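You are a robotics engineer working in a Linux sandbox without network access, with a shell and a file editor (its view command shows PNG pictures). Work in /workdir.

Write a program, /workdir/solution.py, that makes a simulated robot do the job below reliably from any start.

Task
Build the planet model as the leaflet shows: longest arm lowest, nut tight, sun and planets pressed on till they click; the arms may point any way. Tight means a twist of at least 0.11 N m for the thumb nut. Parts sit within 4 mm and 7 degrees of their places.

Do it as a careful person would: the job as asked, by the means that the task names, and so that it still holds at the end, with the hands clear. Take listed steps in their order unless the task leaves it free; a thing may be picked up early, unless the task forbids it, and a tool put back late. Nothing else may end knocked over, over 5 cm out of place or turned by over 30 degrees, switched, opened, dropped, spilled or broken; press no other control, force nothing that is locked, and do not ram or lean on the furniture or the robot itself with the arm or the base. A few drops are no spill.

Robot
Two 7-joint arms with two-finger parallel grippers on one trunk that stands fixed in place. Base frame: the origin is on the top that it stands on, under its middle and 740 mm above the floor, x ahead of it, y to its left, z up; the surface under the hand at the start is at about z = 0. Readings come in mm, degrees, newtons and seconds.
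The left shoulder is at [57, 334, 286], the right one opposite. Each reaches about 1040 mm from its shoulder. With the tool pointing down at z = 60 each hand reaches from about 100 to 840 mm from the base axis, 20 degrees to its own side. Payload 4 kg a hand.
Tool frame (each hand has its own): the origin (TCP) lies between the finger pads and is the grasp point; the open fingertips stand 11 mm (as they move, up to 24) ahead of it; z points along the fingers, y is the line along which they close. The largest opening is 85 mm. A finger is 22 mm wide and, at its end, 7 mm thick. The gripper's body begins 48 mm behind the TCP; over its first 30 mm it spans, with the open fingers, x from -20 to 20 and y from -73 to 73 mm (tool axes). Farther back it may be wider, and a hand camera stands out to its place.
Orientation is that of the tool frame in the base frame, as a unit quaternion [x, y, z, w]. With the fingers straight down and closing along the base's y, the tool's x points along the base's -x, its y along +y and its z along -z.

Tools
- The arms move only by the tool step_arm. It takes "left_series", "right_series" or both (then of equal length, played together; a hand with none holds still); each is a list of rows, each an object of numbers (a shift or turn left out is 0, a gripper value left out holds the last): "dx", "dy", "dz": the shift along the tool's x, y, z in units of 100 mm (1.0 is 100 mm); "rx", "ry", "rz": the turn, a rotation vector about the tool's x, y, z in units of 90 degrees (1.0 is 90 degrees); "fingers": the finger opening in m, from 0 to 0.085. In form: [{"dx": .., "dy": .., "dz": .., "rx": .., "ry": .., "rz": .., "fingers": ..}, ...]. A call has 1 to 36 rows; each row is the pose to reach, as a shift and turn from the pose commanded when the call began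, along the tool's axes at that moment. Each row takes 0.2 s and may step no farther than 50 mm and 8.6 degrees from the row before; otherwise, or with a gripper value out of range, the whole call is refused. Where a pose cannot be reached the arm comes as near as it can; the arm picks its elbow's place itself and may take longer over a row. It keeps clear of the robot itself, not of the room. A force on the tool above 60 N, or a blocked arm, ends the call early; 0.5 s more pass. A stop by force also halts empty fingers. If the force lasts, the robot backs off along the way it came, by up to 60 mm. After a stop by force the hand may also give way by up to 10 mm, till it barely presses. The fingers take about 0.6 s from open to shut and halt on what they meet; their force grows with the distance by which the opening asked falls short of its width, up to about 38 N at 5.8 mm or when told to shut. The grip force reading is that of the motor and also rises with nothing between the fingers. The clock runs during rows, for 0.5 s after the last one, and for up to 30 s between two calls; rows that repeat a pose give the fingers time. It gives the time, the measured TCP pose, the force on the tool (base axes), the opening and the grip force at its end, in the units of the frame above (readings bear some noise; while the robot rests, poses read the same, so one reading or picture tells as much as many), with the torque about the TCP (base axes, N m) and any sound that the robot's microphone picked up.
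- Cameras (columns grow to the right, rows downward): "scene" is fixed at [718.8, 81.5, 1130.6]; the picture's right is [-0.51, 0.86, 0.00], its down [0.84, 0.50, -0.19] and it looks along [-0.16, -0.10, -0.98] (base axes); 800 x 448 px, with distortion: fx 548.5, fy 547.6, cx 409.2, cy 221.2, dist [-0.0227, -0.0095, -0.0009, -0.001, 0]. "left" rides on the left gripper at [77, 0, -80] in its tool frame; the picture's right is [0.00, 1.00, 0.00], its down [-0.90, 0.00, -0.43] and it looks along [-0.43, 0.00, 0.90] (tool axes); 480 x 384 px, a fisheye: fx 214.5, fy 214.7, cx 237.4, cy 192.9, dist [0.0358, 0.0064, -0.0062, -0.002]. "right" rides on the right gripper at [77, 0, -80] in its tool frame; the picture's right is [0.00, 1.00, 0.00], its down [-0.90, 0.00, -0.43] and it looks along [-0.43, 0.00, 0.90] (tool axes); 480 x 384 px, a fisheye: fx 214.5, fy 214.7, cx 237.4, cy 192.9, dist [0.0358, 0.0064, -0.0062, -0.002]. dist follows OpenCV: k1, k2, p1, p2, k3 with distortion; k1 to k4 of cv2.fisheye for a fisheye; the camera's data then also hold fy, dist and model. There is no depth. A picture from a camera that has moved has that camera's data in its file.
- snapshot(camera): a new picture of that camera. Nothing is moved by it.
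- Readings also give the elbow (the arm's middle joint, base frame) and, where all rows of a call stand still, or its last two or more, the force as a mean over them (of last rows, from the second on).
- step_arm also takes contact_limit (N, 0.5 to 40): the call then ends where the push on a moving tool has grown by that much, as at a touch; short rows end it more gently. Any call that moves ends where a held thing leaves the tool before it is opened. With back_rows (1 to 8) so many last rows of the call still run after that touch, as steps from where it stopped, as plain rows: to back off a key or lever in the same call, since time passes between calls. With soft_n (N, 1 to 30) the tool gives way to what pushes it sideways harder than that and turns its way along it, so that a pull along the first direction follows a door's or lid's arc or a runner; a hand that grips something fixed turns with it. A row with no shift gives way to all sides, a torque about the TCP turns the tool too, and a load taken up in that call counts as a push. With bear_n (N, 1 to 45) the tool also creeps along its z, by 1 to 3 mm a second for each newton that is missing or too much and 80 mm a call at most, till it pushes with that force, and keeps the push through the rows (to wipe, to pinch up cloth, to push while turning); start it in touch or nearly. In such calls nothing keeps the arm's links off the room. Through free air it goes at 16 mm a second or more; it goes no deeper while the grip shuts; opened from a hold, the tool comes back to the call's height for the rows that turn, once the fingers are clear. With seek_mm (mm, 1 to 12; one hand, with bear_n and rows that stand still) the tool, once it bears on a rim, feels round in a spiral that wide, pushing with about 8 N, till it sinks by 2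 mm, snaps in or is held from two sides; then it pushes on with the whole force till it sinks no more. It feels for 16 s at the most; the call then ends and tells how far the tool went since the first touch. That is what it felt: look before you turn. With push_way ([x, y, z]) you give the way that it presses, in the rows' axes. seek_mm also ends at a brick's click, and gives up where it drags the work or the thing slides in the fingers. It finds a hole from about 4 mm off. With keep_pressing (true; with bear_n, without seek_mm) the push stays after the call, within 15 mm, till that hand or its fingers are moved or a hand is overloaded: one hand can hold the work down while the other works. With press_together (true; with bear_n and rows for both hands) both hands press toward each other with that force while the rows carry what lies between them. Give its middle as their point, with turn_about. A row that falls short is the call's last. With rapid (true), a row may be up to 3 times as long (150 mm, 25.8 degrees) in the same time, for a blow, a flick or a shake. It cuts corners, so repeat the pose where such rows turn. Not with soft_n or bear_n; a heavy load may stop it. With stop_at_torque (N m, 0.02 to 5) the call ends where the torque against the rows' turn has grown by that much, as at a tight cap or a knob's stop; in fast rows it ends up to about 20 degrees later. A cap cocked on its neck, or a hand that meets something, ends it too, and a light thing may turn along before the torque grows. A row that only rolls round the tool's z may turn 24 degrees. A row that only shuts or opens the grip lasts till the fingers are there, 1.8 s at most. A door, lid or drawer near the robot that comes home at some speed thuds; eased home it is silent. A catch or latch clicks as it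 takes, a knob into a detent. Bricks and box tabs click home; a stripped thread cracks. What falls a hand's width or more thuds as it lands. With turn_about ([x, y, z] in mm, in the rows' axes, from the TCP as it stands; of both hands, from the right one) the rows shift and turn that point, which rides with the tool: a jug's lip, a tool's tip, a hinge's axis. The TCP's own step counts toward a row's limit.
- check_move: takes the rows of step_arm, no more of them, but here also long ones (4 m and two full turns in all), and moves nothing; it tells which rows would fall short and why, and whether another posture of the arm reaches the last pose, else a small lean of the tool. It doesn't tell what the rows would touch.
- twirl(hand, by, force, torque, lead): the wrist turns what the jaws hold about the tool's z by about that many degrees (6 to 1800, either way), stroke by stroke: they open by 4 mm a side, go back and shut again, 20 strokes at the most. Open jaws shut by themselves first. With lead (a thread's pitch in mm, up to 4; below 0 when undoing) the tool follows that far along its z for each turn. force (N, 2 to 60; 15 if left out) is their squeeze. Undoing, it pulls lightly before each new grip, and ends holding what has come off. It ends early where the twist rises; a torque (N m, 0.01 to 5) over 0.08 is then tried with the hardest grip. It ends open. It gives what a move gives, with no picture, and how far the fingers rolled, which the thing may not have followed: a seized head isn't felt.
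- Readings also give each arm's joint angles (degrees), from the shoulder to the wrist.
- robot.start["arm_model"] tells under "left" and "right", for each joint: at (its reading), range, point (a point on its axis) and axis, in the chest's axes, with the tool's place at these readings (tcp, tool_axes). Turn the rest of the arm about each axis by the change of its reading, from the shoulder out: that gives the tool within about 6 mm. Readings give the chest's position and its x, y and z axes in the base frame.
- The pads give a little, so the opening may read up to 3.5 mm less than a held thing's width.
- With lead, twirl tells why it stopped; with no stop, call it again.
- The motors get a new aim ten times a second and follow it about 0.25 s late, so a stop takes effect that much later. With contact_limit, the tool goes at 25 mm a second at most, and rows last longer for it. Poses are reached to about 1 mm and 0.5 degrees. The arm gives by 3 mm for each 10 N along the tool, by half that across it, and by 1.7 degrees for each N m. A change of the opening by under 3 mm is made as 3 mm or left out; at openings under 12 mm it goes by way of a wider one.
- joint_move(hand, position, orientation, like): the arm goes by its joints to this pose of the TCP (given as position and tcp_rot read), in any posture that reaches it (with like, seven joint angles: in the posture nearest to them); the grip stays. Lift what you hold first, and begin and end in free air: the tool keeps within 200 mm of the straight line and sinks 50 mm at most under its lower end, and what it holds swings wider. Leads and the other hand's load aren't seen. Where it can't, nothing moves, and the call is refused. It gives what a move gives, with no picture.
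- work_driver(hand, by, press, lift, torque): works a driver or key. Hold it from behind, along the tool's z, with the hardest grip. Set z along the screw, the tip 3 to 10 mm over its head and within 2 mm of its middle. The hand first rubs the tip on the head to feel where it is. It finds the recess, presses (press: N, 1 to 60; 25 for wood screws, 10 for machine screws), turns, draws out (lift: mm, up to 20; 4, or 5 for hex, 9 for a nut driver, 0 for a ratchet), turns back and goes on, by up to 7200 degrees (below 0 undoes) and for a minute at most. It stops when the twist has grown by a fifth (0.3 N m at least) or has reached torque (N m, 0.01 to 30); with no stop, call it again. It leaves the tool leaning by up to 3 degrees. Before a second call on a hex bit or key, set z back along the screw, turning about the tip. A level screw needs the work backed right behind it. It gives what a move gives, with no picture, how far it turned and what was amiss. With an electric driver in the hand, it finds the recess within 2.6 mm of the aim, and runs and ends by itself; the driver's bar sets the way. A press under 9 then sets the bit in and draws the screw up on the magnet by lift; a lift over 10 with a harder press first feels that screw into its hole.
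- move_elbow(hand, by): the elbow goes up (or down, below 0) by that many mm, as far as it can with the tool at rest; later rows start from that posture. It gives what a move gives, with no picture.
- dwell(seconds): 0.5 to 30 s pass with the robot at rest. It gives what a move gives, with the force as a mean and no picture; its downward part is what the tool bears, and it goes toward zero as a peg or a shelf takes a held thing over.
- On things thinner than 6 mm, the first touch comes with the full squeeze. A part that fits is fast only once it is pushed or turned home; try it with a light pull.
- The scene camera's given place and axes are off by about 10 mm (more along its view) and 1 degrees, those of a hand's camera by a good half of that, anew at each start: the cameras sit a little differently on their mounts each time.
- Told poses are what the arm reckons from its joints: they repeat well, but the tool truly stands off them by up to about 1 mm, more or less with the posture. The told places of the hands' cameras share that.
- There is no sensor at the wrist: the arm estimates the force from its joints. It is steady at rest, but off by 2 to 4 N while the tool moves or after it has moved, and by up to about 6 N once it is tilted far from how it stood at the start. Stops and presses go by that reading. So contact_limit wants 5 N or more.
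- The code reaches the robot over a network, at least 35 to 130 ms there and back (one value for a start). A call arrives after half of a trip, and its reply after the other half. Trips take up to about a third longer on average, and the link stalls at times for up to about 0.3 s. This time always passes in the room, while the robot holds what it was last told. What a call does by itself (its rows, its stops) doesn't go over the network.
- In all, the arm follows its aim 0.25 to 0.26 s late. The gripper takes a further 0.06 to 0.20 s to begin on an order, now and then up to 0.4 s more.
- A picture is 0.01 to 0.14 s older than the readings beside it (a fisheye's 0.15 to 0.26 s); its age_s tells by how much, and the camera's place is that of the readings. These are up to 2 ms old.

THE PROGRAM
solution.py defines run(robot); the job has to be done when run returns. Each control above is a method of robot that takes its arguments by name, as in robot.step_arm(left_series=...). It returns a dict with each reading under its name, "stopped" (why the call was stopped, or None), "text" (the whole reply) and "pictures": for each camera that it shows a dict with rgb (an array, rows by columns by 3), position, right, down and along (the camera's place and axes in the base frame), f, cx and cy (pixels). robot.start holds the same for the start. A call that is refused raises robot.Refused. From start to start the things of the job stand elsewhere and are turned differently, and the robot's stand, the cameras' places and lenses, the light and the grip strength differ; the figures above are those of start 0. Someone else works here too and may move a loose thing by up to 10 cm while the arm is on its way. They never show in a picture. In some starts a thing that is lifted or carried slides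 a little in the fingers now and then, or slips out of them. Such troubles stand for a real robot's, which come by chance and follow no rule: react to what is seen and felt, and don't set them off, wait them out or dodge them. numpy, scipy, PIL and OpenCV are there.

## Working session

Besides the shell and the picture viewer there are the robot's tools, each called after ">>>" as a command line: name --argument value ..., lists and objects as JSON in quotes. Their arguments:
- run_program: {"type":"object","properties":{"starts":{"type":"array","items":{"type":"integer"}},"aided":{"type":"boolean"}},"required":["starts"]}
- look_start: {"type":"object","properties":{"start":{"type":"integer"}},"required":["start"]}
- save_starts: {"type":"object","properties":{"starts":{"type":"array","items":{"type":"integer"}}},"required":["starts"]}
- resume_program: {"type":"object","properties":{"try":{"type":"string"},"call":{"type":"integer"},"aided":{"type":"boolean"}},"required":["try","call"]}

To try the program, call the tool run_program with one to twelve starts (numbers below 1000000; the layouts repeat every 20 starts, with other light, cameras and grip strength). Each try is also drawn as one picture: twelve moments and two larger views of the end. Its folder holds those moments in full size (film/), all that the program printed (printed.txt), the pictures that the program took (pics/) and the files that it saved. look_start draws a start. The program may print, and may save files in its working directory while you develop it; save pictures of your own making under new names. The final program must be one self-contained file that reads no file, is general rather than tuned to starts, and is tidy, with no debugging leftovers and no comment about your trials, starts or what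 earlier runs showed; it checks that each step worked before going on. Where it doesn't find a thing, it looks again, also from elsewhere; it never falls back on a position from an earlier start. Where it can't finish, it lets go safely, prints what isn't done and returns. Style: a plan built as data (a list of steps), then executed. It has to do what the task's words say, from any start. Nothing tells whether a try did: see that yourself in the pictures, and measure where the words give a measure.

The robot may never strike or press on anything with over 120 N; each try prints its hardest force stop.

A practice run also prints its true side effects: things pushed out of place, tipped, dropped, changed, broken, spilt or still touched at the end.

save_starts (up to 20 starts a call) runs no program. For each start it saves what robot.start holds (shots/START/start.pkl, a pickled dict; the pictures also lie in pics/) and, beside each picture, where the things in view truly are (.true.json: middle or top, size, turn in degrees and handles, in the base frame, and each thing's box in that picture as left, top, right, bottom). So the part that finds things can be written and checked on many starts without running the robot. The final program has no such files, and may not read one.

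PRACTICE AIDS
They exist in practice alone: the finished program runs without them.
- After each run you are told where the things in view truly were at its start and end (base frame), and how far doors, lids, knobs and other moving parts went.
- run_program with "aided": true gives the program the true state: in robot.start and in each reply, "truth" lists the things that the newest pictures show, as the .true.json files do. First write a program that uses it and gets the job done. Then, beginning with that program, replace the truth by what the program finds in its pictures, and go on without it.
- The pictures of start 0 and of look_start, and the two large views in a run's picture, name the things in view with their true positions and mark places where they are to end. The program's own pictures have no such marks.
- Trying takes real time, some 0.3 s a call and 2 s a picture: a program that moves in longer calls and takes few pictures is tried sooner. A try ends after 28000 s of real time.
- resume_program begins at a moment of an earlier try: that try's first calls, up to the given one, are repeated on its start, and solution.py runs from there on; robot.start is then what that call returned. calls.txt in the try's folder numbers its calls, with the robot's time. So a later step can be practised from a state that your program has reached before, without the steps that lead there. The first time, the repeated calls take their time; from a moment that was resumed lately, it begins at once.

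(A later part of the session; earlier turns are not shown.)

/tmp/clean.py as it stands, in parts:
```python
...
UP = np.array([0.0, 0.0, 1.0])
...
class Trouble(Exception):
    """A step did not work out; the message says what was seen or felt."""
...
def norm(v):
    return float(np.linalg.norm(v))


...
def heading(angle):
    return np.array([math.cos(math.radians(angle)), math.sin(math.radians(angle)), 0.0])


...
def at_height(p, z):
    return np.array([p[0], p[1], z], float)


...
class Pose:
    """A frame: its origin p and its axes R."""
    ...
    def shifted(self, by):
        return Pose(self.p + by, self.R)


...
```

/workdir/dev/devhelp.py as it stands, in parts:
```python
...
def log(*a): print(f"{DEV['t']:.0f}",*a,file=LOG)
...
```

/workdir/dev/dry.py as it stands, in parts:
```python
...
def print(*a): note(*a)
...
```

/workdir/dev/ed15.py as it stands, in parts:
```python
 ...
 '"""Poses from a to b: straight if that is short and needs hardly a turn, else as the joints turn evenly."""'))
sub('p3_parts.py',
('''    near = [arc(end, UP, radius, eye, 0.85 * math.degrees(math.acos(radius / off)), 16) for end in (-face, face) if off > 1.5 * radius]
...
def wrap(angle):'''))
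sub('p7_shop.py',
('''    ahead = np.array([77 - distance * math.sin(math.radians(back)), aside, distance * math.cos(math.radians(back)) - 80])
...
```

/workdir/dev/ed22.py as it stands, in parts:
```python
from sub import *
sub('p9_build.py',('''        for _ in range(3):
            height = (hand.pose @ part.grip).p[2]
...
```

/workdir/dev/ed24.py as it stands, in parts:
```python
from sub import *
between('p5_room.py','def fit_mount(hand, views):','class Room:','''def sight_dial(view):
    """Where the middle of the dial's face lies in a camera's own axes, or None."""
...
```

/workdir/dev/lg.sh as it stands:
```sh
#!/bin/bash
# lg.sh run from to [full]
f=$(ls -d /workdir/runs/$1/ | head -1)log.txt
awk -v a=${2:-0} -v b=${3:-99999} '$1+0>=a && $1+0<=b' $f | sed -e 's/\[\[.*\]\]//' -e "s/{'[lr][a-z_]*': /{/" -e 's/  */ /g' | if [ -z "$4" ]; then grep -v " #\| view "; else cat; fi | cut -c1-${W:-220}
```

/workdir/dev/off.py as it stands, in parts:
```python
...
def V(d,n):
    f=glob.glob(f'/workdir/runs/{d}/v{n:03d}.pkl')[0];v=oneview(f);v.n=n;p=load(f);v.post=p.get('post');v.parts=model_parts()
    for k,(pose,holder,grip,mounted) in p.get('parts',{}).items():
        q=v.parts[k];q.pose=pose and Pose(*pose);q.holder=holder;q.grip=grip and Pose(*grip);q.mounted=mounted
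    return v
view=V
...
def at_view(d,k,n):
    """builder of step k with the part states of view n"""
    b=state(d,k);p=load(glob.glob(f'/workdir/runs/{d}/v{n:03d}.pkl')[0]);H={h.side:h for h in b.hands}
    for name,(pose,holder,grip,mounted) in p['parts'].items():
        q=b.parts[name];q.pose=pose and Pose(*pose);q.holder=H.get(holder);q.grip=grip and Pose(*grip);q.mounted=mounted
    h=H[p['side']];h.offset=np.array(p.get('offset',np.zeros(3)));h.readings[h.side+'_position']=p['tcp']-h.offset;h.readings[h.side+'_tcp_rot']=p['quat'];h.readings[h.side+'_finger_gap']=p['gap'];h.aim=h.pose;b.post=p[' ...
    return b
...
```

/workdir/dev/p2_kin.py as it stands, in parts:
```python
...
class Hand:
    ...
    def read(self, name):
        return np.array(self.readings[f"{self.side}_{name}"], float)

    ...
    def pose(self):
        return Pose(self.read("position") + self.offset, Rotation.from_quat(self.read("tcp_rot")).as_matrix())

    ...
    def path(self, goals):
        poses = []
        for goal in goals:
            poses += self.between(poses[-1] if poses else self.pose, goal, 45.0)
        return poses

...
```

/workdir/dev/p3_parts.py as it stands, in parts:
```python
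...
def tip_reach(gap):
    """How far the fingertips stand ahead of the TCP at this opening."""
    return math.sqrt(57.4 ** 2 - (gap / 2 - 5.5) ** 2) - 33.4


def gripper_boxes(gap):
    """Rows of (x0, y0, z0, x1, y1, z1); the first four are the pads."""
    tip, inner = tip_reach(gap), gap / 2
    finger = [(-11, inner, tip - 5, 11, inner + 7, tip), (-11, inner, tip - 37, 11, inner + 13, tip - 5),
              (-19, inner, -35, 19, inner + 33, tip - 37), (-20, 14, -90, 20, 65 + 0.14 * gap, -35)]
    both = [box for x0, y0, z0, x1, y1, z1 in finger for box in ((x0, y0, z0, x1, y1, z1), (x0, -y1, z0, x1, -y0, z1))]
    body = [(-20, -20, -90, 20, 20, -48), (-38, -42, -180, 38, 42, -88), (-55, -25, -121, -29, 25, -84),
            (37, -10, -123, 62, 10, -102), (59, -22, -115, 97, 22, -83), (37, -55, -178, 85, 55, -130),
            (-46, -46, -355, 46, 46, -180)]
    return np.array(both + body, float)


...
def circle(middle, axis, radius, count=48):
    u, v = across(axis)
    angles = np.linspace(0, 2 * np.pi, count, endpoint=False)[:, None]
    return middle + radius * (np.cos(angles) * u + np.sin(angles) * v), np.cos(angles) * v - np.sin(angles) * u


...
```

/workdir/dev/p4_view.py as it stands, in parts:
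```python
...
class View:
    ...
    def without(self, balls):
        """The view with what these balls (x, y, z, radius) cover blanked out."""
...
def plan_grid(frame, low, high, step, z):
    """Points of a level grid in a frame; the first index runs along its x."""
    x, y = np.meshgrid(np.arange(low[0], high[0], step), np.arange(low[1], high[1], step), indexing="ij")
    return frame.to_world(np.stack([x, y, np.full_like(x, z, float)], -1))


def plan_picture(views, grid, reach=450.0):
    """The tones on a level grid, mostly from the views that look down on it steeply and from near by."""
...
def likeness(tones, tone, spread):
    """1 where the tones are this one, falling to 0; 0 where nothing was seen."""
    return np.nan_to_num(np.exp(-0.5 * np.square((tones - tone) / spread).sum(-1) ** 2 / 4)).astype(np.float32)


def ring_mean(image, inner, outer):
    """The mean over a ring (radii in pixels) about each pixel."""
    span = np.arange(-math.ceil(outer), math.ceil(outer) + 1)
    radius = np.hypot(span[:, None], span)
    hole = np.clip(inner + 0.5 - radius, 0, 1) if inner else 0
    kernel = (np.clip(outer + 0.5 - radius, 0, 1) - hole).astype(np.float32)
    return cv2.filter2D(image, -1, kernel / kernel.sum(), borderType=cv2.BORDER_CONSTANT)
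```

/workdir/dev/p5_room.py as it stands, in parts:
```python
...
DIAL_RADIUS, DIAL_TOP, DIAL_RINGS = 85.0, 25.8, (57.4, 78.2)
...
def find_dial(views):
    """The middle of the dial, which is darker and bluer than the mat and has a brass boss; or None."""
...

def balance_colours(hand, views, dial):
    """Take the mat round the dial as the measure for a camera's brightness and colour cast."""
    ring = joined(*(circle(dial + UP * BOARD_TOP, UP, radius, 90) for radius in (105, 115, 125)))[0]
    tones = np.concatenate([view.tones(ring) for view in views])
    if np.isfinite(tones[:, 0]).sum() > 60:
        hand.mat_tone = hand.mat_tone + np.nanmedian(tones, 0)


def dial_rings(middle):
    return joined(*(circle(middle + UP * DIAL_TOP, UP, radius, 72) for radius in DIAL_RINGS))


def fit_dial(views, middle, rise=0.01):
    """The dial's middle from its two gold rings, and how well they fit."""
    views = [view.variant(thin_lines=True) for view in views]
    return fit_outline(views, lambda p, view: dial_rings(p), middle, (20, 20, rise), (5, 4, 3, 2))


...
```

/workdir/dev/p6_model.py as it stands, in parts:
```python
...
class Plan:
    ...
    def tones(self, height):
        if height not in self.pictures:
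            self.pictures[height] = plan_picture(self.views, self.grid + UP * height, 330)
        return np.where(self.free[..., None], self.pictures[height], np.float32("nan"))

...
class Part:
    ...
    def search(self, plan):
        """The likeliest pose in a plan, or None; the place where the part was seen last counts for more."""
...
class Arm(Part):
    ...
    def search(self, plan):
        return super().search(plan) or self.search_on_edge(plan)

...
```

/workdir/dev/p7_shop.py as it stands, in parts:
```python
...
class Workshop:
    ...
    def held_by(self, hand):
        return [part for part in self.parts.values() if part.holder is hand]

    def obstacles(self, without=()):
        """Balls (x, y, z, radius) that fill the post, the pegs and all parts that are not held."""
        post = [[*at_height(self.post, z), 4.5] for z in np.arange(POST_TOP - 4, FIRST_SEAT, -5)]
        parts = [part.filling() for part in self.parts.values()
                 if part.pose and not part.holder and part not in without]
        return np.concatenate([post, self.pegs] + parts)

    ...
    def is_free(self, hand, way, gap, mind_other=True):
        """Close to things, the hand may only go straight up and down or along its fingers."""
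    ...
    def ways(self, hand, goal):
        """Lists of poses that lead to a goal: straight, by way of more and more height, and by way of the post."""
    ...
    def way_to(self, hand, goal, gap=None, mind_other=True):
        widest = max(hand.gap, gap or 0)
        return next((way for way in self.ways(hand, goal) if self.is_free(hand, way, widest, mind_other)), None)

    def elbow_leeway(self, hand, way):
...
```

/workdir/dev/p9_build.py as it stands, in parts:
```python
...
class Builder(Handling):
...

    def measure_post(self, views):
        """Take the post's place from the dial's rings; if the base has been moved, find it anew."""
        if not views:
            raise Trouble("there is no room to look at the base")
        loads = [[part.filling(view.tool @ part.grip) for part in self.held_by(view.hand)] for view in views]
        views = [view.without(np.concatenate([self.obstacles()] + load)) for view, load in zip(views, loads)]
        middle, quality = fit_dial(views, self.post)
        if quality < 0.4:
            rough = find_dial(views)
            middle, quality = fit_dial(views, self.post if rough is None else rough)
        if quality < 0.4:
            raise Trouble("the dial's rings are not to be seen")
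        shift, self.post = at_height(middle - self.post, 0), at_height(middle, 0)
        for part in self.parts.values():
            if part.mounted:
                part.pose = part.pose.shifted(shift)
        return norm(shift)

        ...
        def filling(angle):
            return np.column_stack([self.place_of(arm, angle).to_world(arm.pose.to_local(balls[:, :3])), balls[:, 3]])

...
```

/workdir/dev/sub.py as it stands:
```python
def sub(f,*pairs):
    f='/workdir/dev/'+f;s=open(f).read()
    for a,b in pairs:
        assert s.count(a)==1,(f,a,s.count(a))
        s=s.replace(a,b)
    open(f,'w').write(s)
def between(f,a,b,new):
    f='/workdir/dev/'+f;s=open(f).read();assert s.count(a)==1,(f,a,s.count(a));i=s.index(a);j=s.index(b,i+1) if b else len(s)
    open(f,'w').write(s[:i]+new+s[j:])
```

View /tmp/m.png

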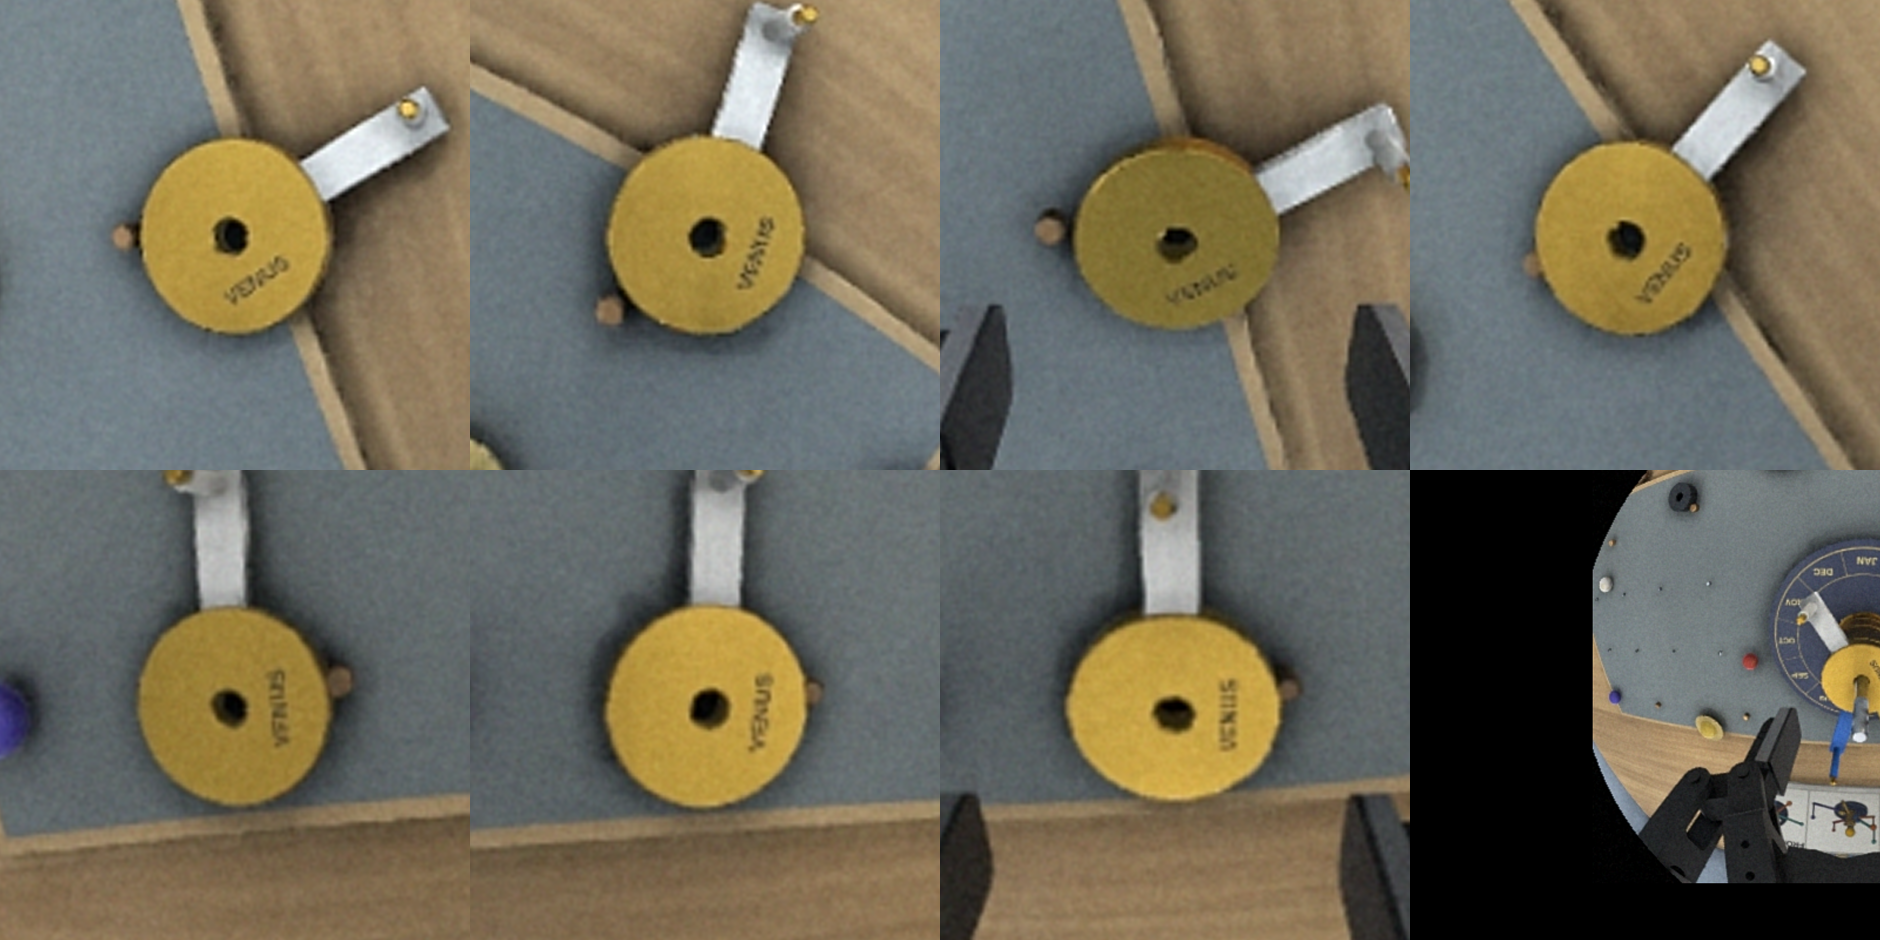

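```bash
cd /workdir/dev; W=150 ./lg.sh 044_start170 205 236 f; W=150 ./lg.sh 044_start170 275 287 f;  W=150 ./lg.sh 044_start170 335 343 f; echo; W=150 ./lg.sh 044_start163 205 236 f
```

```text
205 view 35
205 = fit_in_hand Neptune arm v35 -> 0.86 <[47.6 0. 21. ] tilt178@-13 x@-180> (0.0s)
205 = best_goal Neptune arm -> <[480.6 79.4 32.6] tilt0@0 x@-136> (0.1s)
205 > thread_on Neptune arm
208 #144 r step_ {8} p=[482.4 -32.6 190.5] F=[-1.1 -0.2 -0.6] gap=12.1 [] [34 33 -1 84 0 62 39] dr2 wall290
210 #145 r step_ {6} p=[446.2 45.3 173.2] F=[-1.3 0.3 -0.5] gap=12.1 [] [46 36 4 82 -4 60 4] dr12 wall277
211 view 36
211 = fit_in_hand Neptune arm v36 -> 0.83 <[47.7 0.1 20.9] tilt178@-11 x@-180> (0.0s)
211 = measure_post [v36] -> 0.40 [481. 79.21 0. ] (0.0s)
212 #148 r step_ {1} p=[446.2 45.6 166.5] F=[-0.6 -0.2 -0.2] gap=12.1 [] [46 37 5 82 -4 60 3] dr12 wall273
215 keys {'stopped in row 10 (right hand)': 'the force on the tool changed by as much as was asked; the c'}
215 #149 r step_ {30, 'contact': 7} p=[446.3 45.8 135.9] F=[-1. 0. -0.7] gap=12.1 ['stopped in row 10 (right hand): the force on the tool changed by a
216 keys {'stopped in row 4 (right hand)': 'the force on the tool changed by as much as was asked; the c'}
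216 #150 r step_ {22, 'contact': 9} p=[446.4 45.9 132.4] F=[-0.7 0.8 -1.7] gap=12.1 ['stopped in row 4 (right hand): the force on the tool changed by 
233 keys {'the right tool went since the first touch': '[1.5, -1.4, -1.3]'}
233 #151 r step_ {4, 'bear_n': 6, 'push_wa': 3, 'seek_mm': 2} p=[447.5 44.7 129.7] F=[3.4 1.8 4.5] gap=12.1 ['the right tool went since the first touc
234 keys {'stopped in row 3 (right hand)': 'the force on the tool changed by as much as was asked; the c'}
234 #152 r step_ {21, 'contact': 9} p=[447.3 44.8 129.7] F=[-0.9 0.7 0. ] gap=12.1 ['stopped in row 3 (right hand): the force on the tool changed by a
235 #153 r step_ {1} p=[446.5 43.6 172.1] F=[-2. 0.9 -1.2] gap=12.1 [] [45 36 2 82 -2 60 5] dr6 wall278
235 > set_down Neptune arm
235 = choose_grasp Neptune arm -> [9.44 right <[ 501.6 -152.9 33. ] tilt180@-52 x@117> 12.00] (0.1s)
275 view 41
275 = fit_in_hand Neptune arm v41 -> 0.83 <[47. 0. 21.] tilt178@-10 x@-180> (0.0s)
275 = measure_post [v41] -> 0.24 [480.76 79.17 0. ] (0.0s)
276 #185 r step_ {1} p=[446.8 45.9 165.8] F=[ 0.6 -1.1 -1.5] gap=12.1 [] [45 37 2 81 -2 60 2] dr6 wall272
278 #186 r step_ {30, 'contact': 7} p=[446.6 46.2 136.1] F=[-0.6 -0.5 -1.7] gap=12.1 ['stopped in row 10 (right hand): the force on the tool changed b
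280 #187 r step_ {22, 'contact': 9} p=[446.5 46.3 134.8] F=[-1.1 -0.5 -0.9] gap=12.1 ['stopped in row 3 (right hand): the force on the tool changed by
284 #188 r step_ {4, 'bear_n': 6, 'push_wa': 3, 'seek_mm': 2} p=[445.6 47.1 122.5] F=[-0.6 0.5 -1. ] gap=12.1 ['the right tool went since the first to
285 #189 r step_ {19, 'contact': 9} p=[445.7 47. 121.6] F=[-1.1 0.7 -0.9] gap=12.1 ['stopped in row 3 (right hand): the force on the tool changed by a
286 #190 r step_ {2} p=[445.1 46.5 175.3] F=[-0.2 -0.3 -1.1] gap=12.1 [] [46 36 4 81 -2 61 1] dr9 wall276
286 > set_down Neptune arm
286 = choose_grasp Neptune arm -> [9.45 right <[ 501.7 -152.8 33. ] tilt180@-52 x@117> 12.00] (0.1s)
335 view 46
335 = fit_in_hand Neptune arm v46 -> 0.86 <[47.2 -0. 20.6] tilt177@7 x@-180> (0.0s)
335 = measure_post [v46] -> 0.23 [480.55 79.28 0. ] (0.0s)
335 #230 r step_ {1} p=[446. 45.5 165.8] F=[-1. -0.2 -0.2] gap=12.1 [] [44 36 0 82 0 59 0] dr0 wall275
342 keys {'stopped in row 30 (right hand)': 'the force on the tool changed by as much as was asked; the c'}
342 #231 r step_ {30, 'contact': 7} p=[445.7 46.1 52.2] F=[-1.4 0.2 0.6] gap=12.1 ['stopped in row 30 (right hand): the force on the tool changed by a
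342 = thread_on Neptune arm <[480.8 79.2 32.6] tilt0@0 x@-136> -> None (0.4s)

205 view 37
205 = fit_in_hand Uranus arm v37 -> 0.74 <[62.7 -0.3 53.6] tilt155@-1 x@180> (0.0s)
205 = best_goal Uranus arm -> <[468.4 -29.2 41.6] tilt0@0 x@-104> (0.0s)
205 > thread_on Uranus arm
208 #143 r move_ {'by': 200} p=[ 436. -250.7 82.41] F=[ 0.3 -1.2 -1.9] gap=11.8 ['right hand out of reach, approached as far as the arm can: row 1'] [
210 #144 r step_ {8} p=[ 449.8 -105.9 176.61] F=[ 0.2 -1.1 -0.4] gap=11.8 [] [ 6 22 -12 114 -30 36 83] dr24 wall328
211 view 38
211 = fit_in_hand Uranus arm v38 -> 0.81 <[62.5 -0.3 53.5] tilt154@0 x@180> (0.0s)
211 = measure_post [v38] -> 0.54 [467.85 -29.17 0. ] (0.0s)
212 #147 r step_ {1} p=[ 448.7 -106.7 167.71] F=[ 0.7 -0.2 -0.9] gap=11.8 [] [ 6 22 -10 116 -34 34 87] dr23 wall326
214 keys {'stopped in row 7 (right hand)': 'the force on the tool changed by as much as was asked; the c'}
214 #148 r step_ {27, 'contact': 7} p=[ 448.6 -106.2 145.21] F=[ 1.6 -0.1 0.9] gap=11.8 ['stopped in row 7 (right hand): the force on the tool changed
215 keys {'stopped in row 3 (right hand)': 'the force on the tool changed by as much as was asked; the c'}
215 #149 r step_ {22, 'contact': 9} p=[ 448.8 -106.2 144.91] F=[1. 0.3 0.5] gap=11.8 ['stopped in row 3 (right hand): the force on the tool changed by
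232 keys {'the right tool went since the first touch': '[1.0, -0.2, -0.6]'}
232 #150 r step_ {4, 'bear_n': 6, 'push_wa': 3, 'seek_mm': 2} p=[ 450. -106.5 144.21] F=[0.9 1.9 3.8] gap=11.8 ['the right tool went since the first t
233 #151 r step_ {21, 'contact': 9} p=[ 449.8 -106.4 144.31] F=[1.1 0.8 1.4] gap=11.8 ['stopped in row 3 (right hand): the force on the tool changed b
234 #152 r step_ {1} p=[ 449.1 -107.3 176.21] F=[ 1.9 -0.6 -2.4] gap=11.8 [] [ 5 22 -12 114 -31 35 85] dr25 wall328
234 > set_down Uranus arm
234 = choose_grasp Uranus arm -> [24.64 right <[ 472.3 -376.7 33. ] tilt180@-48 x@133> 12.00] (0.1s)
```

```bash
cd /workdir/dev; W=170 ./lg.sh 044_start163 780 2330 | grep "PRINT\|= pick\|= locate\|inspect_socket\|= set_down\|find_socket" | cut -c1-170 | head -120
```

```text
866 PRINT done: tighten the nut
879 = find_socket Mercury [v96 v97] -> [ 0.24 -0.62 0.74] (0.0s)
879 = locate Mercury -> [v96 v97] <[682. 233.1 7.8] tilt138@111 x@38> (0.5s)
891 = pick Mercury -> None <[ 2.9 0. 21.7] tilt73@0 x@84>14.8 (0.9s)
891 > inspect_socket Mercury
915 = find_socket Mercury [v100] -> None (0.0s)
915 = inspect_socket Mercury -> None <[ 2.5 -0. 21. ] tilt73@0 x@-1> (0.5s)
942 = set_down Mercury -> None <[515.6 282.2 15.7] tilt70@-96 x@83> (6.1s)
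948 = find_socket Mercury [v101 v102] -> [-0.18 -0.65 0.73] (0.0s)
948 = locate Mercury -> [v101 v102] <[507. 262.7 17. ] tilt137@74 x@-27> (0.5s)
958 = pick Mercury -> None <[-3. -0. 20.5] tilt75@180 x@-86>14.4 (0.8s)
958 > inspect_socket Mercury
974 = find_socket Mercury [v105] -> None (0.0s)
974 = inspect_socket Mercury -> None <[-3. -0. 20.5] tilt75@180 x@0> (0.4s)
1005 = set_down Mercury -> None <[480.5 317.3 15.4] tilt72@-91 x@-91> (3.4s)
1013 = find_socket Mercury [v106 v107] -> [-0.09 -0.22 0.97] (0.0s)
1013 = locate Mercury -> [v106 v107] <[485.9 297.8 15. ] tilt166@67 x@-46> (0.5s)
1025 = pick Mercury -> None <[ 5.8 0. 20.7] tilt45@-2 x@101>14.4 (1.0s)
1025 > inspect_socket Mercury
1051 = find_socket Mercury [v110] -> None (0.0s)
1051 = inspect_socket Mercury -> None <[ 5.6 -0. 20.5] tilt45@-2 x@1> (0.5s)
1079 = set_down Mercury -> None <[516. 317.6 15.4] tilt108@-89 x@-97> (7.5s)
1101 = find_socket Mercury [v111 v112] -> [-0.16 0.96 0.23] (0.0s)
1101 = locate Mercury -> [v111 v112] <[515.9 316.6 15. ] tilt103@-80 x@12> (0.6s)
1112 = pick Mercury -> None <[-6.6 0. 21.4] tilt122@-180 x@95>14.4 (0.9s)
1112 > inspect_socket Mercury
1144 = find_socket Mercury [v115] -> [ 0.28 -0.68 0.68] (0.0s)
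1144 = inspect_socket Mercury -> None <[-6.5 0. 21.4] tilt122@-178 x@-173> (0.5s)
1174 = set_down Mercury -> None <[445.6 316.8 16.1] tilt31@-94 x@-98> (0.9s)
1182 = find_socket Mercury [v116 v117] -> None (0.0s)
1182 = locate Mercury -> [v116 v117] <[449.9 312.5 15.5] tilt31@-94 x@-1> (0.4s)
1192 = pick Mercury -> None <[-2.6 0. 21.1] tilt168@180 x@86>14.4 (0.6s)
1192 > inspect_socket Mercury
1219 = find_socket Mercury [v120] -> [ 0.42 -0.73 0.54] (0.0s)
1219 = inspect_socket Mercury -> None <[-3. -0. 20.5] tilt127@169 x@150> (0.5s)
1247 = set_down Mercury -> None <[445.5 317.5 16.2] tilt26@-80 x@-68> (0.8s)
1260 = find_socket Mercury [v121 v122] -> None (0.0s)
1260 = locate Mercury -> [v121 v122] <[450.2 316.3 15. ] tilt26@-80 x@1> (0.5s)
1268 = pick Mercury -> None <[ 3.1 -0. 21.5] tilt173@-37 x@-89>14.4 (0.7s)
1268 > inspect_socket Mercury
1290 = find_socket Mercury [v125] -> None (0.0s)
1290 = inspect_socket Mercury -> None <[ 2.8 -0. 21. ] tilt90@-37 x@53> (0.5s)
1332 = set_down Mercury -> None <[410.2 317.5 15.1] tilt69@-145 x@100> (5.4s)
1332 PRINT Mercury could not be turned the right way up
1358 = find_socket Mercury [v126 v127] -> None (0.0s)
1358 = locate Mercury -> [v126 v127] <[412.2 317.6 15. ] tilt64@-145 x@-23> (1.3s)
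1378 = pick Mercury -> None <[-6. 0. 20.4] tilt161@180 x@36>14.4 (1.6s)
1378 > inspect_socket Mercury
1416 = find_socket Mercury [v130] -> None (0.0s)
1416 = inspect_socket Mercury -> None <[-5.8 0. 20.7] tilt90@180 x@90> (4.0s)
1452 = set_down Mercury -> None <[375.2 318.4 15.3] tilt63@19 x@21> (6.3s)
1478 = find_socket Mercury [v131 v132] -> None (0.0s)
1478 = locate Mercury -> [v131 v132] <[376.2 318.8 15. ] tilt63@19 x@-19> (0.8s)
1487 = pick Mercury -> None <[ 5.6 -0. 20.5] tilt161@1 x@20>14.8 (1.0s)
1487 > inspect_socket Mercury
1511 = find_socket Mercury [v135] -> None (0.0s)
1511 = inspect_socket Mercury -> None <[ 5.4 -0. 20.2] tilt90@1 x@-89> (0.5s)
1535 = set_down Mercury -> None <[409.9 317.9 15.5] tilt64@-93 x@84> (2.0s)
1555 = find_socket Mercury [v136 v137] -> [-0.1 -0.57 0.82] (0.0s)
1555 = locate Mercury -> [v136 v137] <[408.5 320.6 15. ] tilt145@80 x@-18> (0.6s)
1564 = pick Mercury -> None <[ 2.6 -0. 20. ] tilt55@-0 x@96>14.4 (0.9s)
1564 > inspect_socket Mercury
1589 = find_socket Mercury [v140] -> None (0.0s)
1589 = inspect_socket Mercury -> None <[ 1.9 0. 19.1] tilt55@-0 x@0> (0.5s)
1618 = set_down Mercury -> None <[480.6 317.5 15. ] tilt96@-91 x@-95> (7.3s)
1638 = find_socket Mercury [v141 v142] -> [ 0.15 -0.29 0.94] (0.0s)
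1638 = locate Mercury -> [v141 v142] <[482.2 305.6 15.2] tilt161@118 x@54> (0.6s)
1648 = pick Mercury -> None <[ 3.3 -0. 21.5] tilt39@0 x@68>14.8 (1.0s)
1648 > inspect_socket Mercury
1675 = find_socket Mercury [v145] -> None (0.0s)
1675 = inspect_socket Mercury -> None <[ 3. -0. 21.1] tilt39@0 x@-0> (0.5s)
1704 = set_down Mercury -> None <[411. 282.9 15.4] tilt104@-98 x@-97> (9.6s)
1712 = find_socket Mercury [v146 v147] -> [-0.45 0.18 0.88] (0.0s)
1712 = locate Mercury -> [v146 v147] <[409.4 275.3 15. ] tilt151@-22 x@134> (0.6s)
1725 = pick Mercury -> None <[ 5.5 0. 20.5] tilt61@0 x@-141>14.8 (1.0s)
1725 > inspect_socket Mercury
1749 = find_socket Mercury [v150] -> None (0.0s)
1749 = inspect_socket Mercury -> None <[ 5.4 -0. 20.4] tilt61@0 x@-0> (0.6s)
1777 = set_down Mercury -> None <[515.4 318.1 15.4] tilt93@-92 x@-88> (7.6s)
1798 = find_socket Mercury [v151 v152] -> None (0.0s)
1798 = locate Mercury -> [v151 v152] <[506. 295.5 15. ] tilt66@-92 x@-1> (0.6s)
1811 = pick Mercury -> None <[-6.5 -0. 21.4] tilt174@-179 x@88>14.4 (0.8s)
1811 > inspect_socket Mercury
1844 = find_socket Mercury [v155] -> None (0.0s)
1844 = inspect_socket Mercury -> None <[-6.5 -0. 21.5] tilt90@-179 x@-89> (0.6s)
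1877 = set_down Mercury -> None <[410.5 317.7 15.5] tilt61@-93 x@-96> (2.3s)
1877 PRINT Mercury could not be turned the right way up
1893 = find_socket Mercury [v156 v157] -> [-0.2 0.44 0.87] (0.0s)
1893 = locate Mercury -> [v156 v157] <[409.3 318. 15. ] tilt151@-66 x@46> (0.6s)
1905 = pick Mercury -> None <[-6.7 0. 21.2] tilt89@176 x@85>14.4 (0.9s)
1905 > inspect_socket Mercury
1941 = find_socket Mercury [v160] -> None (0.0s)
1941 = inspect_socket Mercury -> None <[-6.5 -0. 21.6] tilt89@176 x@75> (0.7s)
1972 = set_down Mercury -> None <[515.7 317.4 16. ] tilt65@-87 x@-77> (2.4s)
1978 = find_socket Mercury [v161 v162] -> None (0.0s)
1978 = locate Mercury -> [v161 v162] <[516.2 316.9 15.5] tilt64@-87 x@2> (0.5s)
1993 = pick Mercury -> None <[-7.8 -0. 21.9] tilt176@145 x@92>14.8 (0.8s)
1993 > inspect_socket Mercury
2027 = find_socket Mercury [v165] -> [-0.04 -1. 0.06] (0.0s)
2027 = inspect_socket Mercury -> None <[-7.6 -0. 22.3] tilt167@-162 x@-144> (0.6s)
2050 = set_down Mercury -> None <[445.8 317.9 15.4] tilt0@173 x@143> (0.8s)
2054 = find_socket Mercury [v166 v167] -> None (0.0s)
2054 = locate Mercury -> [v166 v167] <[446. 318.5 15. ] tilt0@0 x@0> (0.4s)
2065 = pick Mercury -> None <[-0.2 -0. 20. ] tilt180@119 x@30>14.4 (0.7s)
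2065 > inspect_socket Mercury
2088 = find_socket Mercury [v170] -> [-0.26 -0.92 0.3 ] (0.0s)
2088 = inspect_socket Mercury -> None <[-0.8 -0. 19.1] tilt151@-131 x@-78> (0.5s)
2114 = set_down Mercury -> None <[514.8 283. 15.1] tilt23@125 x@73> (0.4s)
2128 = find_socket Mercury [v171 v172] -> None (0.0s)
2128 = locate Mercury -> [v171 v172] <[515.6 282.9 15. ] tilt23@125 x@2> (0.5s)
2137 = pick Mercury -> None <[ 3.5 -0. 21.6] tilt177@-1 x@125>14.8 (0.6s)
2137 > inspect_socket Mercury
2164 = find_socket Mercury [v175] -> [ 0.06 -0.98 0.16] (0.0s)
2164 = inspect_socket Mercury -> None <[ 3. -0. 20.9] tilt160@-178 x@-176> (0.5s)
2186 = set_down Mercury -> None <[445.2 317.4 15.4] tilt0@-51 x@175> (0.7s)
2194 = find_socket Mercury [v176 v177] -> None (0.0s)
2194 = locate Mercury -> [v176 v177] <[445.6 318.5 15. ] tilt0@0 x@0> (0.4s)
2200 PRINT the fingers met something beside Mercury
2211 = find_socket Mercury [v179 v180] -> None (0.0s)
2211 = locate Mercury -> [v179 v180] <[445.3 317.3 15. ] tilt0@0 x@0> (0.4s)
```

```bash
cd /workdir/dev; cat > ed25.py <<'EOF'
from sub import *
sub('p3_parts.py',
('''    """Rows of (x0, y0, z0, x1, y1, z1); the first four are the pads."""
    tip, inner = tip_reach(gap), gap / 2
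    finger = [(-11, inner, tip - 5, 11, inner + 7, tip), (-11, inner, tip - 37, 11, inner + 13, tip - 5),
              (-19, inner, -35, 19, inner + 33, tip - 37), (-20, 14, -90, 20, 65 + 0.14 * gap, -35)]
''','''    """Rows of (x0, y0, z0, x1, y1, z1); the first four are the pads. Two gaps give all that the fingers sweep."""
    tip, inner, outer = tip_reach(np.min(gap)), np.min(gap) / 2, np.max(gap) / 2
    finger = [(-11, inner, tip - 5, 11, outer + 7, tip), (-11, inner, tip - 37, 11, outer + 13, tip - 5),
              (-19, inner, -35, 19, outer + 33, tip - 37), (-20, 14, -90, 20, 65 + 0.28 * outer, -35)]
'''))
sub('p7_shop.py',
('''        widest = max(hand.gap, gap or 0)
        return next((way for way in self.ways(hand, goal) if self.is_free(hand, way, widest, mind_other)), None)
''','''        gaps = hand.gap, hand.gap if gap is None else gap
        return next((way for way in self.ways(hand, goal) if self.is_free(hand, way, gaps, mind_other)), None)
'''))
between('p9_build.py','    def measure_post(self, views):','        shift, self.post = ','''    def dial_near(self, views, guess):
        """The dial's middle, or None where too little of what should show of its rings is found near a guess."""
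        views = [view.without(self.obstacles() + np.r_[guess - self.post, 0]) for view in views]
        middle, quality = fit_dial(views, guess)
        shown = np.isfinite([view.tones(dial_rings(middle)[0]) for view in views]).mean()
        return middle if quality > np.clip(1.75 * shown, 0.38, 0.7) else None

    def post_guesses(self, views):
        yield self.post
        for centre, radii in ((find_dial(views), (0.1, 6, 12)), (self.post, (6, 12))):
            for radius in radii if centre is not None else ():
                yield from circle(centre, UP, radius, math.ceil(radius))[0]

    def measure_post(self, views):
        """Take the post's place from the dial's rings; if the base has been moved, find it anew."""
        if not views:
            raise Trouble("there is no room to look at the base")
        loads = [[part.filling(view.tool @ part.grip) for part in self.held_by(view.hand)] for view in views]
        views = [view.without(np.concatenate(load)) if load else view for view, load in zip(views, loads)]
        fits = (self.dial_near(views, guess) for guess in self.post_guesses(views))
        middle = next((fit for fit in fits if fit is not None), None)
        if middle is None:
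            raise Trouble("the dial's rings are not to be seen")
''')
EOF
python3 ed25.py
cat > /tmp/mq2.py <<'EOF'
exec(open('/workdir/dev/off.py').read())
import re
rng=np.random.default_rng(0);out=[]
for d in sorted(glob.glob('/workdir/runs/'+sys.argv[1])):
    d=os.path.basename(d);k=0
    for l in open(f'/workdir/runs/{d}/log.txt'):
        m=re.search(r'STEP (\d+)',l)
        if m:k=int(m[1])
        m=re.search(r'= measure_post\s+\[([v\d ]+)\]',l)
        if not m: continue
        ns=[int(x[1:]) for x in m[1].split()];rec=[]
        for dist in (0,rng.uniform(4,30),rng.uniform(30,100)):
            b=at_view(d,k,ns[-1]);views=[V(d,n) for n in ns]
            for v in views: v.hand2=v.hand
            b.held_by=lambda h:[p for p in b.parts.values() if p.holder and p.holder.side==h.side]
            true=b.post.copy();sh=dist*heading(rng.uniform(0,360));b.post=b.post+sh
            for p in b.parts.values():
                if p.mounted:p.pose=p.pose.shifted(sh)
            t=time.time()
            try: b.measure_post(views);e=norm(b.post-true)
            except Trouble: e=-1
            rec.append((dist,e,time.time()-t))
        out.append((k,rec))
        if any(e>3 for _,e,_ in rec) or rec[0][1]<0: print(d,k,ns,np.round(rec,1).tolist())
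for lo,hi in((0,7),(8,10),(11,19)):
    R=np.array([r for k,r in out if lo<=k<=hi]);print(lo,hi,len(R),'notfound',(R[...,1]<0).mean(0).round(2),'wrong',(R[...,1]>3).mean(0).round(2),'t',R[...,2].max(0).round(1))
EOF
OMP_NUM_THREADS=1 python3 /tmp/mq2.py '044_*' & OMP_NUM_THREADS=1 python3 /tmp/mq2.py '043_*' > /tmp/o2.txt; wait; cat /tmp/o2.txt
```

```text
044_start170 4 [72] [[0.0, -1.0, 0.6], [16.9, -1.0, 0.5], [53.2, -1.0, 0.5]]
044_start170 5 [78] [[0.0, -1.0, 0.6], [6.3, -1.0, 0.6], [51.4, -1.0, 0.6]]
044_start170 6 [127] [[0.0, 102.0, 0.2], [22.1, 102.0, 0.2], [60.7, 102.0, 0.2]]
044_start170 7 [134] [[0.0, -1.0, 0.6], [18.0, -1.0, 0.6], [35.0, -1.0, 0.5]]
044_start170 7 [137, 138] [[0.0, 99.6, 0.4], [24.4, 99.5, 0.4], [63.7, 99.6, 0.4]]
044_start170 7 [141, 142] [[0.0, 99.8, 0.4], [19.1, 99.8, 0.4], [59.7, 99.8, 0.4]]
044_start170 8 [148] [[0.0, 98.6, 0.2], [13.2, 98.6, 0.2], [32.8, 98.6, 0.2]]
044_start170 8 [151, 152] [[0.0, 100.2, 0.4], [9.6, 100.2, 0.4], [39.5, 100.2, 0.4]]
044_start170 8 [155, 156] [[0.0, 98.9, 0.4], [4.3, 98.9, 0.4], [95.2, 98.9, 0.4]]
044_start170 8 [158, 159] [[0.0, 99.3, 0.4], [22.9, 99.3, 0.4], [48.3, 99.3, 0.4]]
044_start170 8 [190, 191] [[0.0, 98.8, 0.4], [25.5, 98.8, 0.4], [68.1, 98.8, 0.4]]
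044_start170 8 [192, 193] [[0.0, 98.4, 0.4], [22.1, 98.3, 0.4], [30.2, 98.4, 0.4]]
044_start170 8 [198, 199] [[0.0, 97.7, 0.4], [19.5, 97.7, 0.4], [37.4, 97.8, 0.4]]
044_start170 8 [200, 201] [[0.0, 97.5, 0.4], [21.5, 97.5, 0.4], [79.6, 97.5, 0.4]]
044_start170 8 [206, 207] [[0.0, 97.5, 0.4], [19.2, 97.5, 0.4], [37.2, 97.5, 0.4]]
044_start170 8 [208, 209] [[0.0, 96.6, 0.4], [18.7, 96.5, 0.4], [31.9, 96.5, 0.4]]
044_start170 8 [214, 215] [[0.0, 97.3, 0.4], [7.7, 97.3, 0.4], [70.1, 97.3, 0.4]]
044_start170 8 [216, 217] [[0.0, 95.9, 0.4], [23.8, 95.9, 0.4], [54.3, 95.9, 0.4]]
044_start170 8 [222, 223] [[0.0, 95.8, 0.4], [6.1, 95.8, 0.4], [62.1, 95.8, 0.4]]
044_start170 8 [224, 225] [[0.0, 96.4, 0.4], [13.7, 96.4, 0.4], [91.8, 96.3, 0.4]]
0 7 102 notfound [0.03 0.42 0.96] wrong [0.03 0.03 0.03] t [0.6 0.6 0.6]
8 10 58 notfound [0.   0.33 0.71] wrong [0.24 0.24 0.24] t [0.4 1.1 1.1]
11 19 103 notfound [0.   0.48 0.98] wrong [0. 0. 0.] t [0.1 1.7 1.7]
0 7 79 notfound [0.   0.41 0.97] wrong [0. 0. 0.] t [0.  0.6 0.6]
8 10 42 notfound [0.   0.5  0.98] wrong [0. 0. 0.] t [0.  1.1 1.2]
11 19 84 notfound [0.   0.48 0.96] wrong [0. 0. 0.] t [0.1 1.7 1.8]
```

```bash
cd /workdir/dev; cat > ed26.py <<'EOF'
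from sub import *
sub('p5_room.py',
('''def balance_colours(hand, views, dial):''','''def find_dial_again(views, middle):
    """The place near a former middle where a disc of the dial's size covers the most dark blue and the least mat."""
    grid = plan_grid(Pose(middle), (-270, -270), (270, 270), 3, DIAL_TOP)
    tones = plan_picture(views, grid)
    blue = likeness(tones, (-0.45, 0.01, 0.18), (0.3, 0.06, 0.06)) - likeness(tones, (0, 0, 0), (0.3, 0.06, 0.05))
    return at_height(grid.reshape(-1, 3)[ring_mean(blue, 0, DIAL_RADIUS / 3).argmax()], 0)


def balance_colours(hand, views, dial):'''))
sub('p9_build.py',
('''        for centre, radii in ((find_dial(views), (0.1, 6, 12)), (self.post, (6, 12))):
            for radius in radii if centre is not None else ():
                yield from circle(centre, UP, radius, math.ceil(radius))[0]
''','''        rough = find_dial_again(views, self.post)
        for radius in (0.1, 6, 12):
            yield from circle(rough, UP, radius, math.ceil(radius))[0]
'''))
EOF
python3 ed26.py
OMP_NUM_THREADS=1 python3 /tmp/mq2.py '044_*' & OMP_NUM_THREADS=1 python3 /tmp/mq2.py '043_*' > /tmp/o2.txt; wait; cat /tmp/o2.txt
```

```text
044_start170 4 [72] [[0.0, 102.0, 0.1], [16.9, 102.0, 0.1], [53.2, 102.0, 0.1]]
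044_start170 5 [78] [[0.0, 101.7, 0.1], [6.3, 101.7, 0.1], [51.4, 101.7, 0.1]]
044_start170 6 [127] [[0.0, 102.0, 0.1], [22.1, 102.0, 0.1], [60.7, 102.0, 0.1]]
044_start170 7 [134] [[0.0, 102.2, 0.0], [18.0, 102.2, 0.1], [35.0, 102.2, 0.1]]
044_start170 7 [137, 138] [[0.0, 99.6, 0.1], [24.4, 99.5, 0.1], [63.7, 99.6, 0.1]]
044_start170 7 [141, 142] [[0.0, 99.8, 0.1], [19.1, 99.8, 0.1], [59.7, 99.8, 0.1]]
044_start170 8 [148] [[0.0, 98.6, 0.1], [13.2, 98.6, 0.1], [32.8, 98.6, 0.1]]
044_start170 8 [151, 152] [[0.0, 100.2, 0.1], [9.6, 100.2, 0.1], [39.5, 100.2, 0.1]]
044_start170 8 [155, 156] [[0.0, 98.9, 0.1], [4.3, 98.9, 0.1], [95.2, 98.9, 0.1]]
044_start170 8 [158, 159] [[0.0, 99.3, 0.1], [22.9, 99.3, 0.1], [48.3, 99.3, 0.1]]
044_start170 8 [190, 191] [[0.0, 98.8, 0.1], [25.5, 98.8, 0.1], [68.1, 98.8, 0.1]]
044_start170 8 [192, 193] [[0.0, 98.3, 0.1], [22.1, 98.3, 0.1], [30.2, 98.4, 0.1]]
044_start170 8 [198, 199] [[0.0, 97.7, 0.1], [19.5, 97.7, 0.1], [37.4, 97.7, 0.1]]
044_start170 8 [200, 201] [[0.0, 97.5, 0.1], [21.5, 97.4, 0.1], [79.6, 97.5, 0.1]]
044_start170 8 [206, 207] [[0.0, 97.5, 0.1], [19.2, 97.5, 0.1], [37.2, 97.5, 0.1]]
044_start170 8 [208, 209] [[0.0, 96.6, 0.1], [18.7, 96.5, 0.1], [31.9, 96.5, 0.1]]
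044_start170 8 [214, 215] [[0.0, 97.3, 0.1], [7.7, 97.3, 0.1], [70.1, 97.3, 0.1]]
044_start170 8 [216, 217] [[0.0, 95.9, 0.1], [23.8, 95.9, 0.1], [54.3, 95.9, 0.1]]
044_start170 8 [222, 223] [[0.0, 95.8, 0.1], [6.1, 95.8, 0.1], [62.1, 95.8, 0.1]]
044_start170 8 [224, 225] [[0.0, 96.4, 0.1], [13.7, 96.4, 0.1], [91.8, 96.4, 0.1]]
0 7 102 notfound [0. 0. 0.] wrong [0.06 0.06 0.06] t [0.1 0.1 0.1]
8 10 58 notfound [0. 0. 0.] wrong [0.24 0.24 0.24] t [0.1 0.1 0.1]
11 19 103 notfound [0. 0. 0.] wrong [0. 0. 0.] t [0.1 0.2 0.4]
0 7 79 notfound [0. 0. 0.] wrong [0. 0. 0.] t [0.  0.1 0.1]
8 10 42 notfound [0. 0. 0.] wrong [0. 0. 0.] t [0.  0.1 0.1]
11 19 84 notfound [0. 0. 0.] wrong [0. 0. 0.] t [0.1 0.4 0.4]
```

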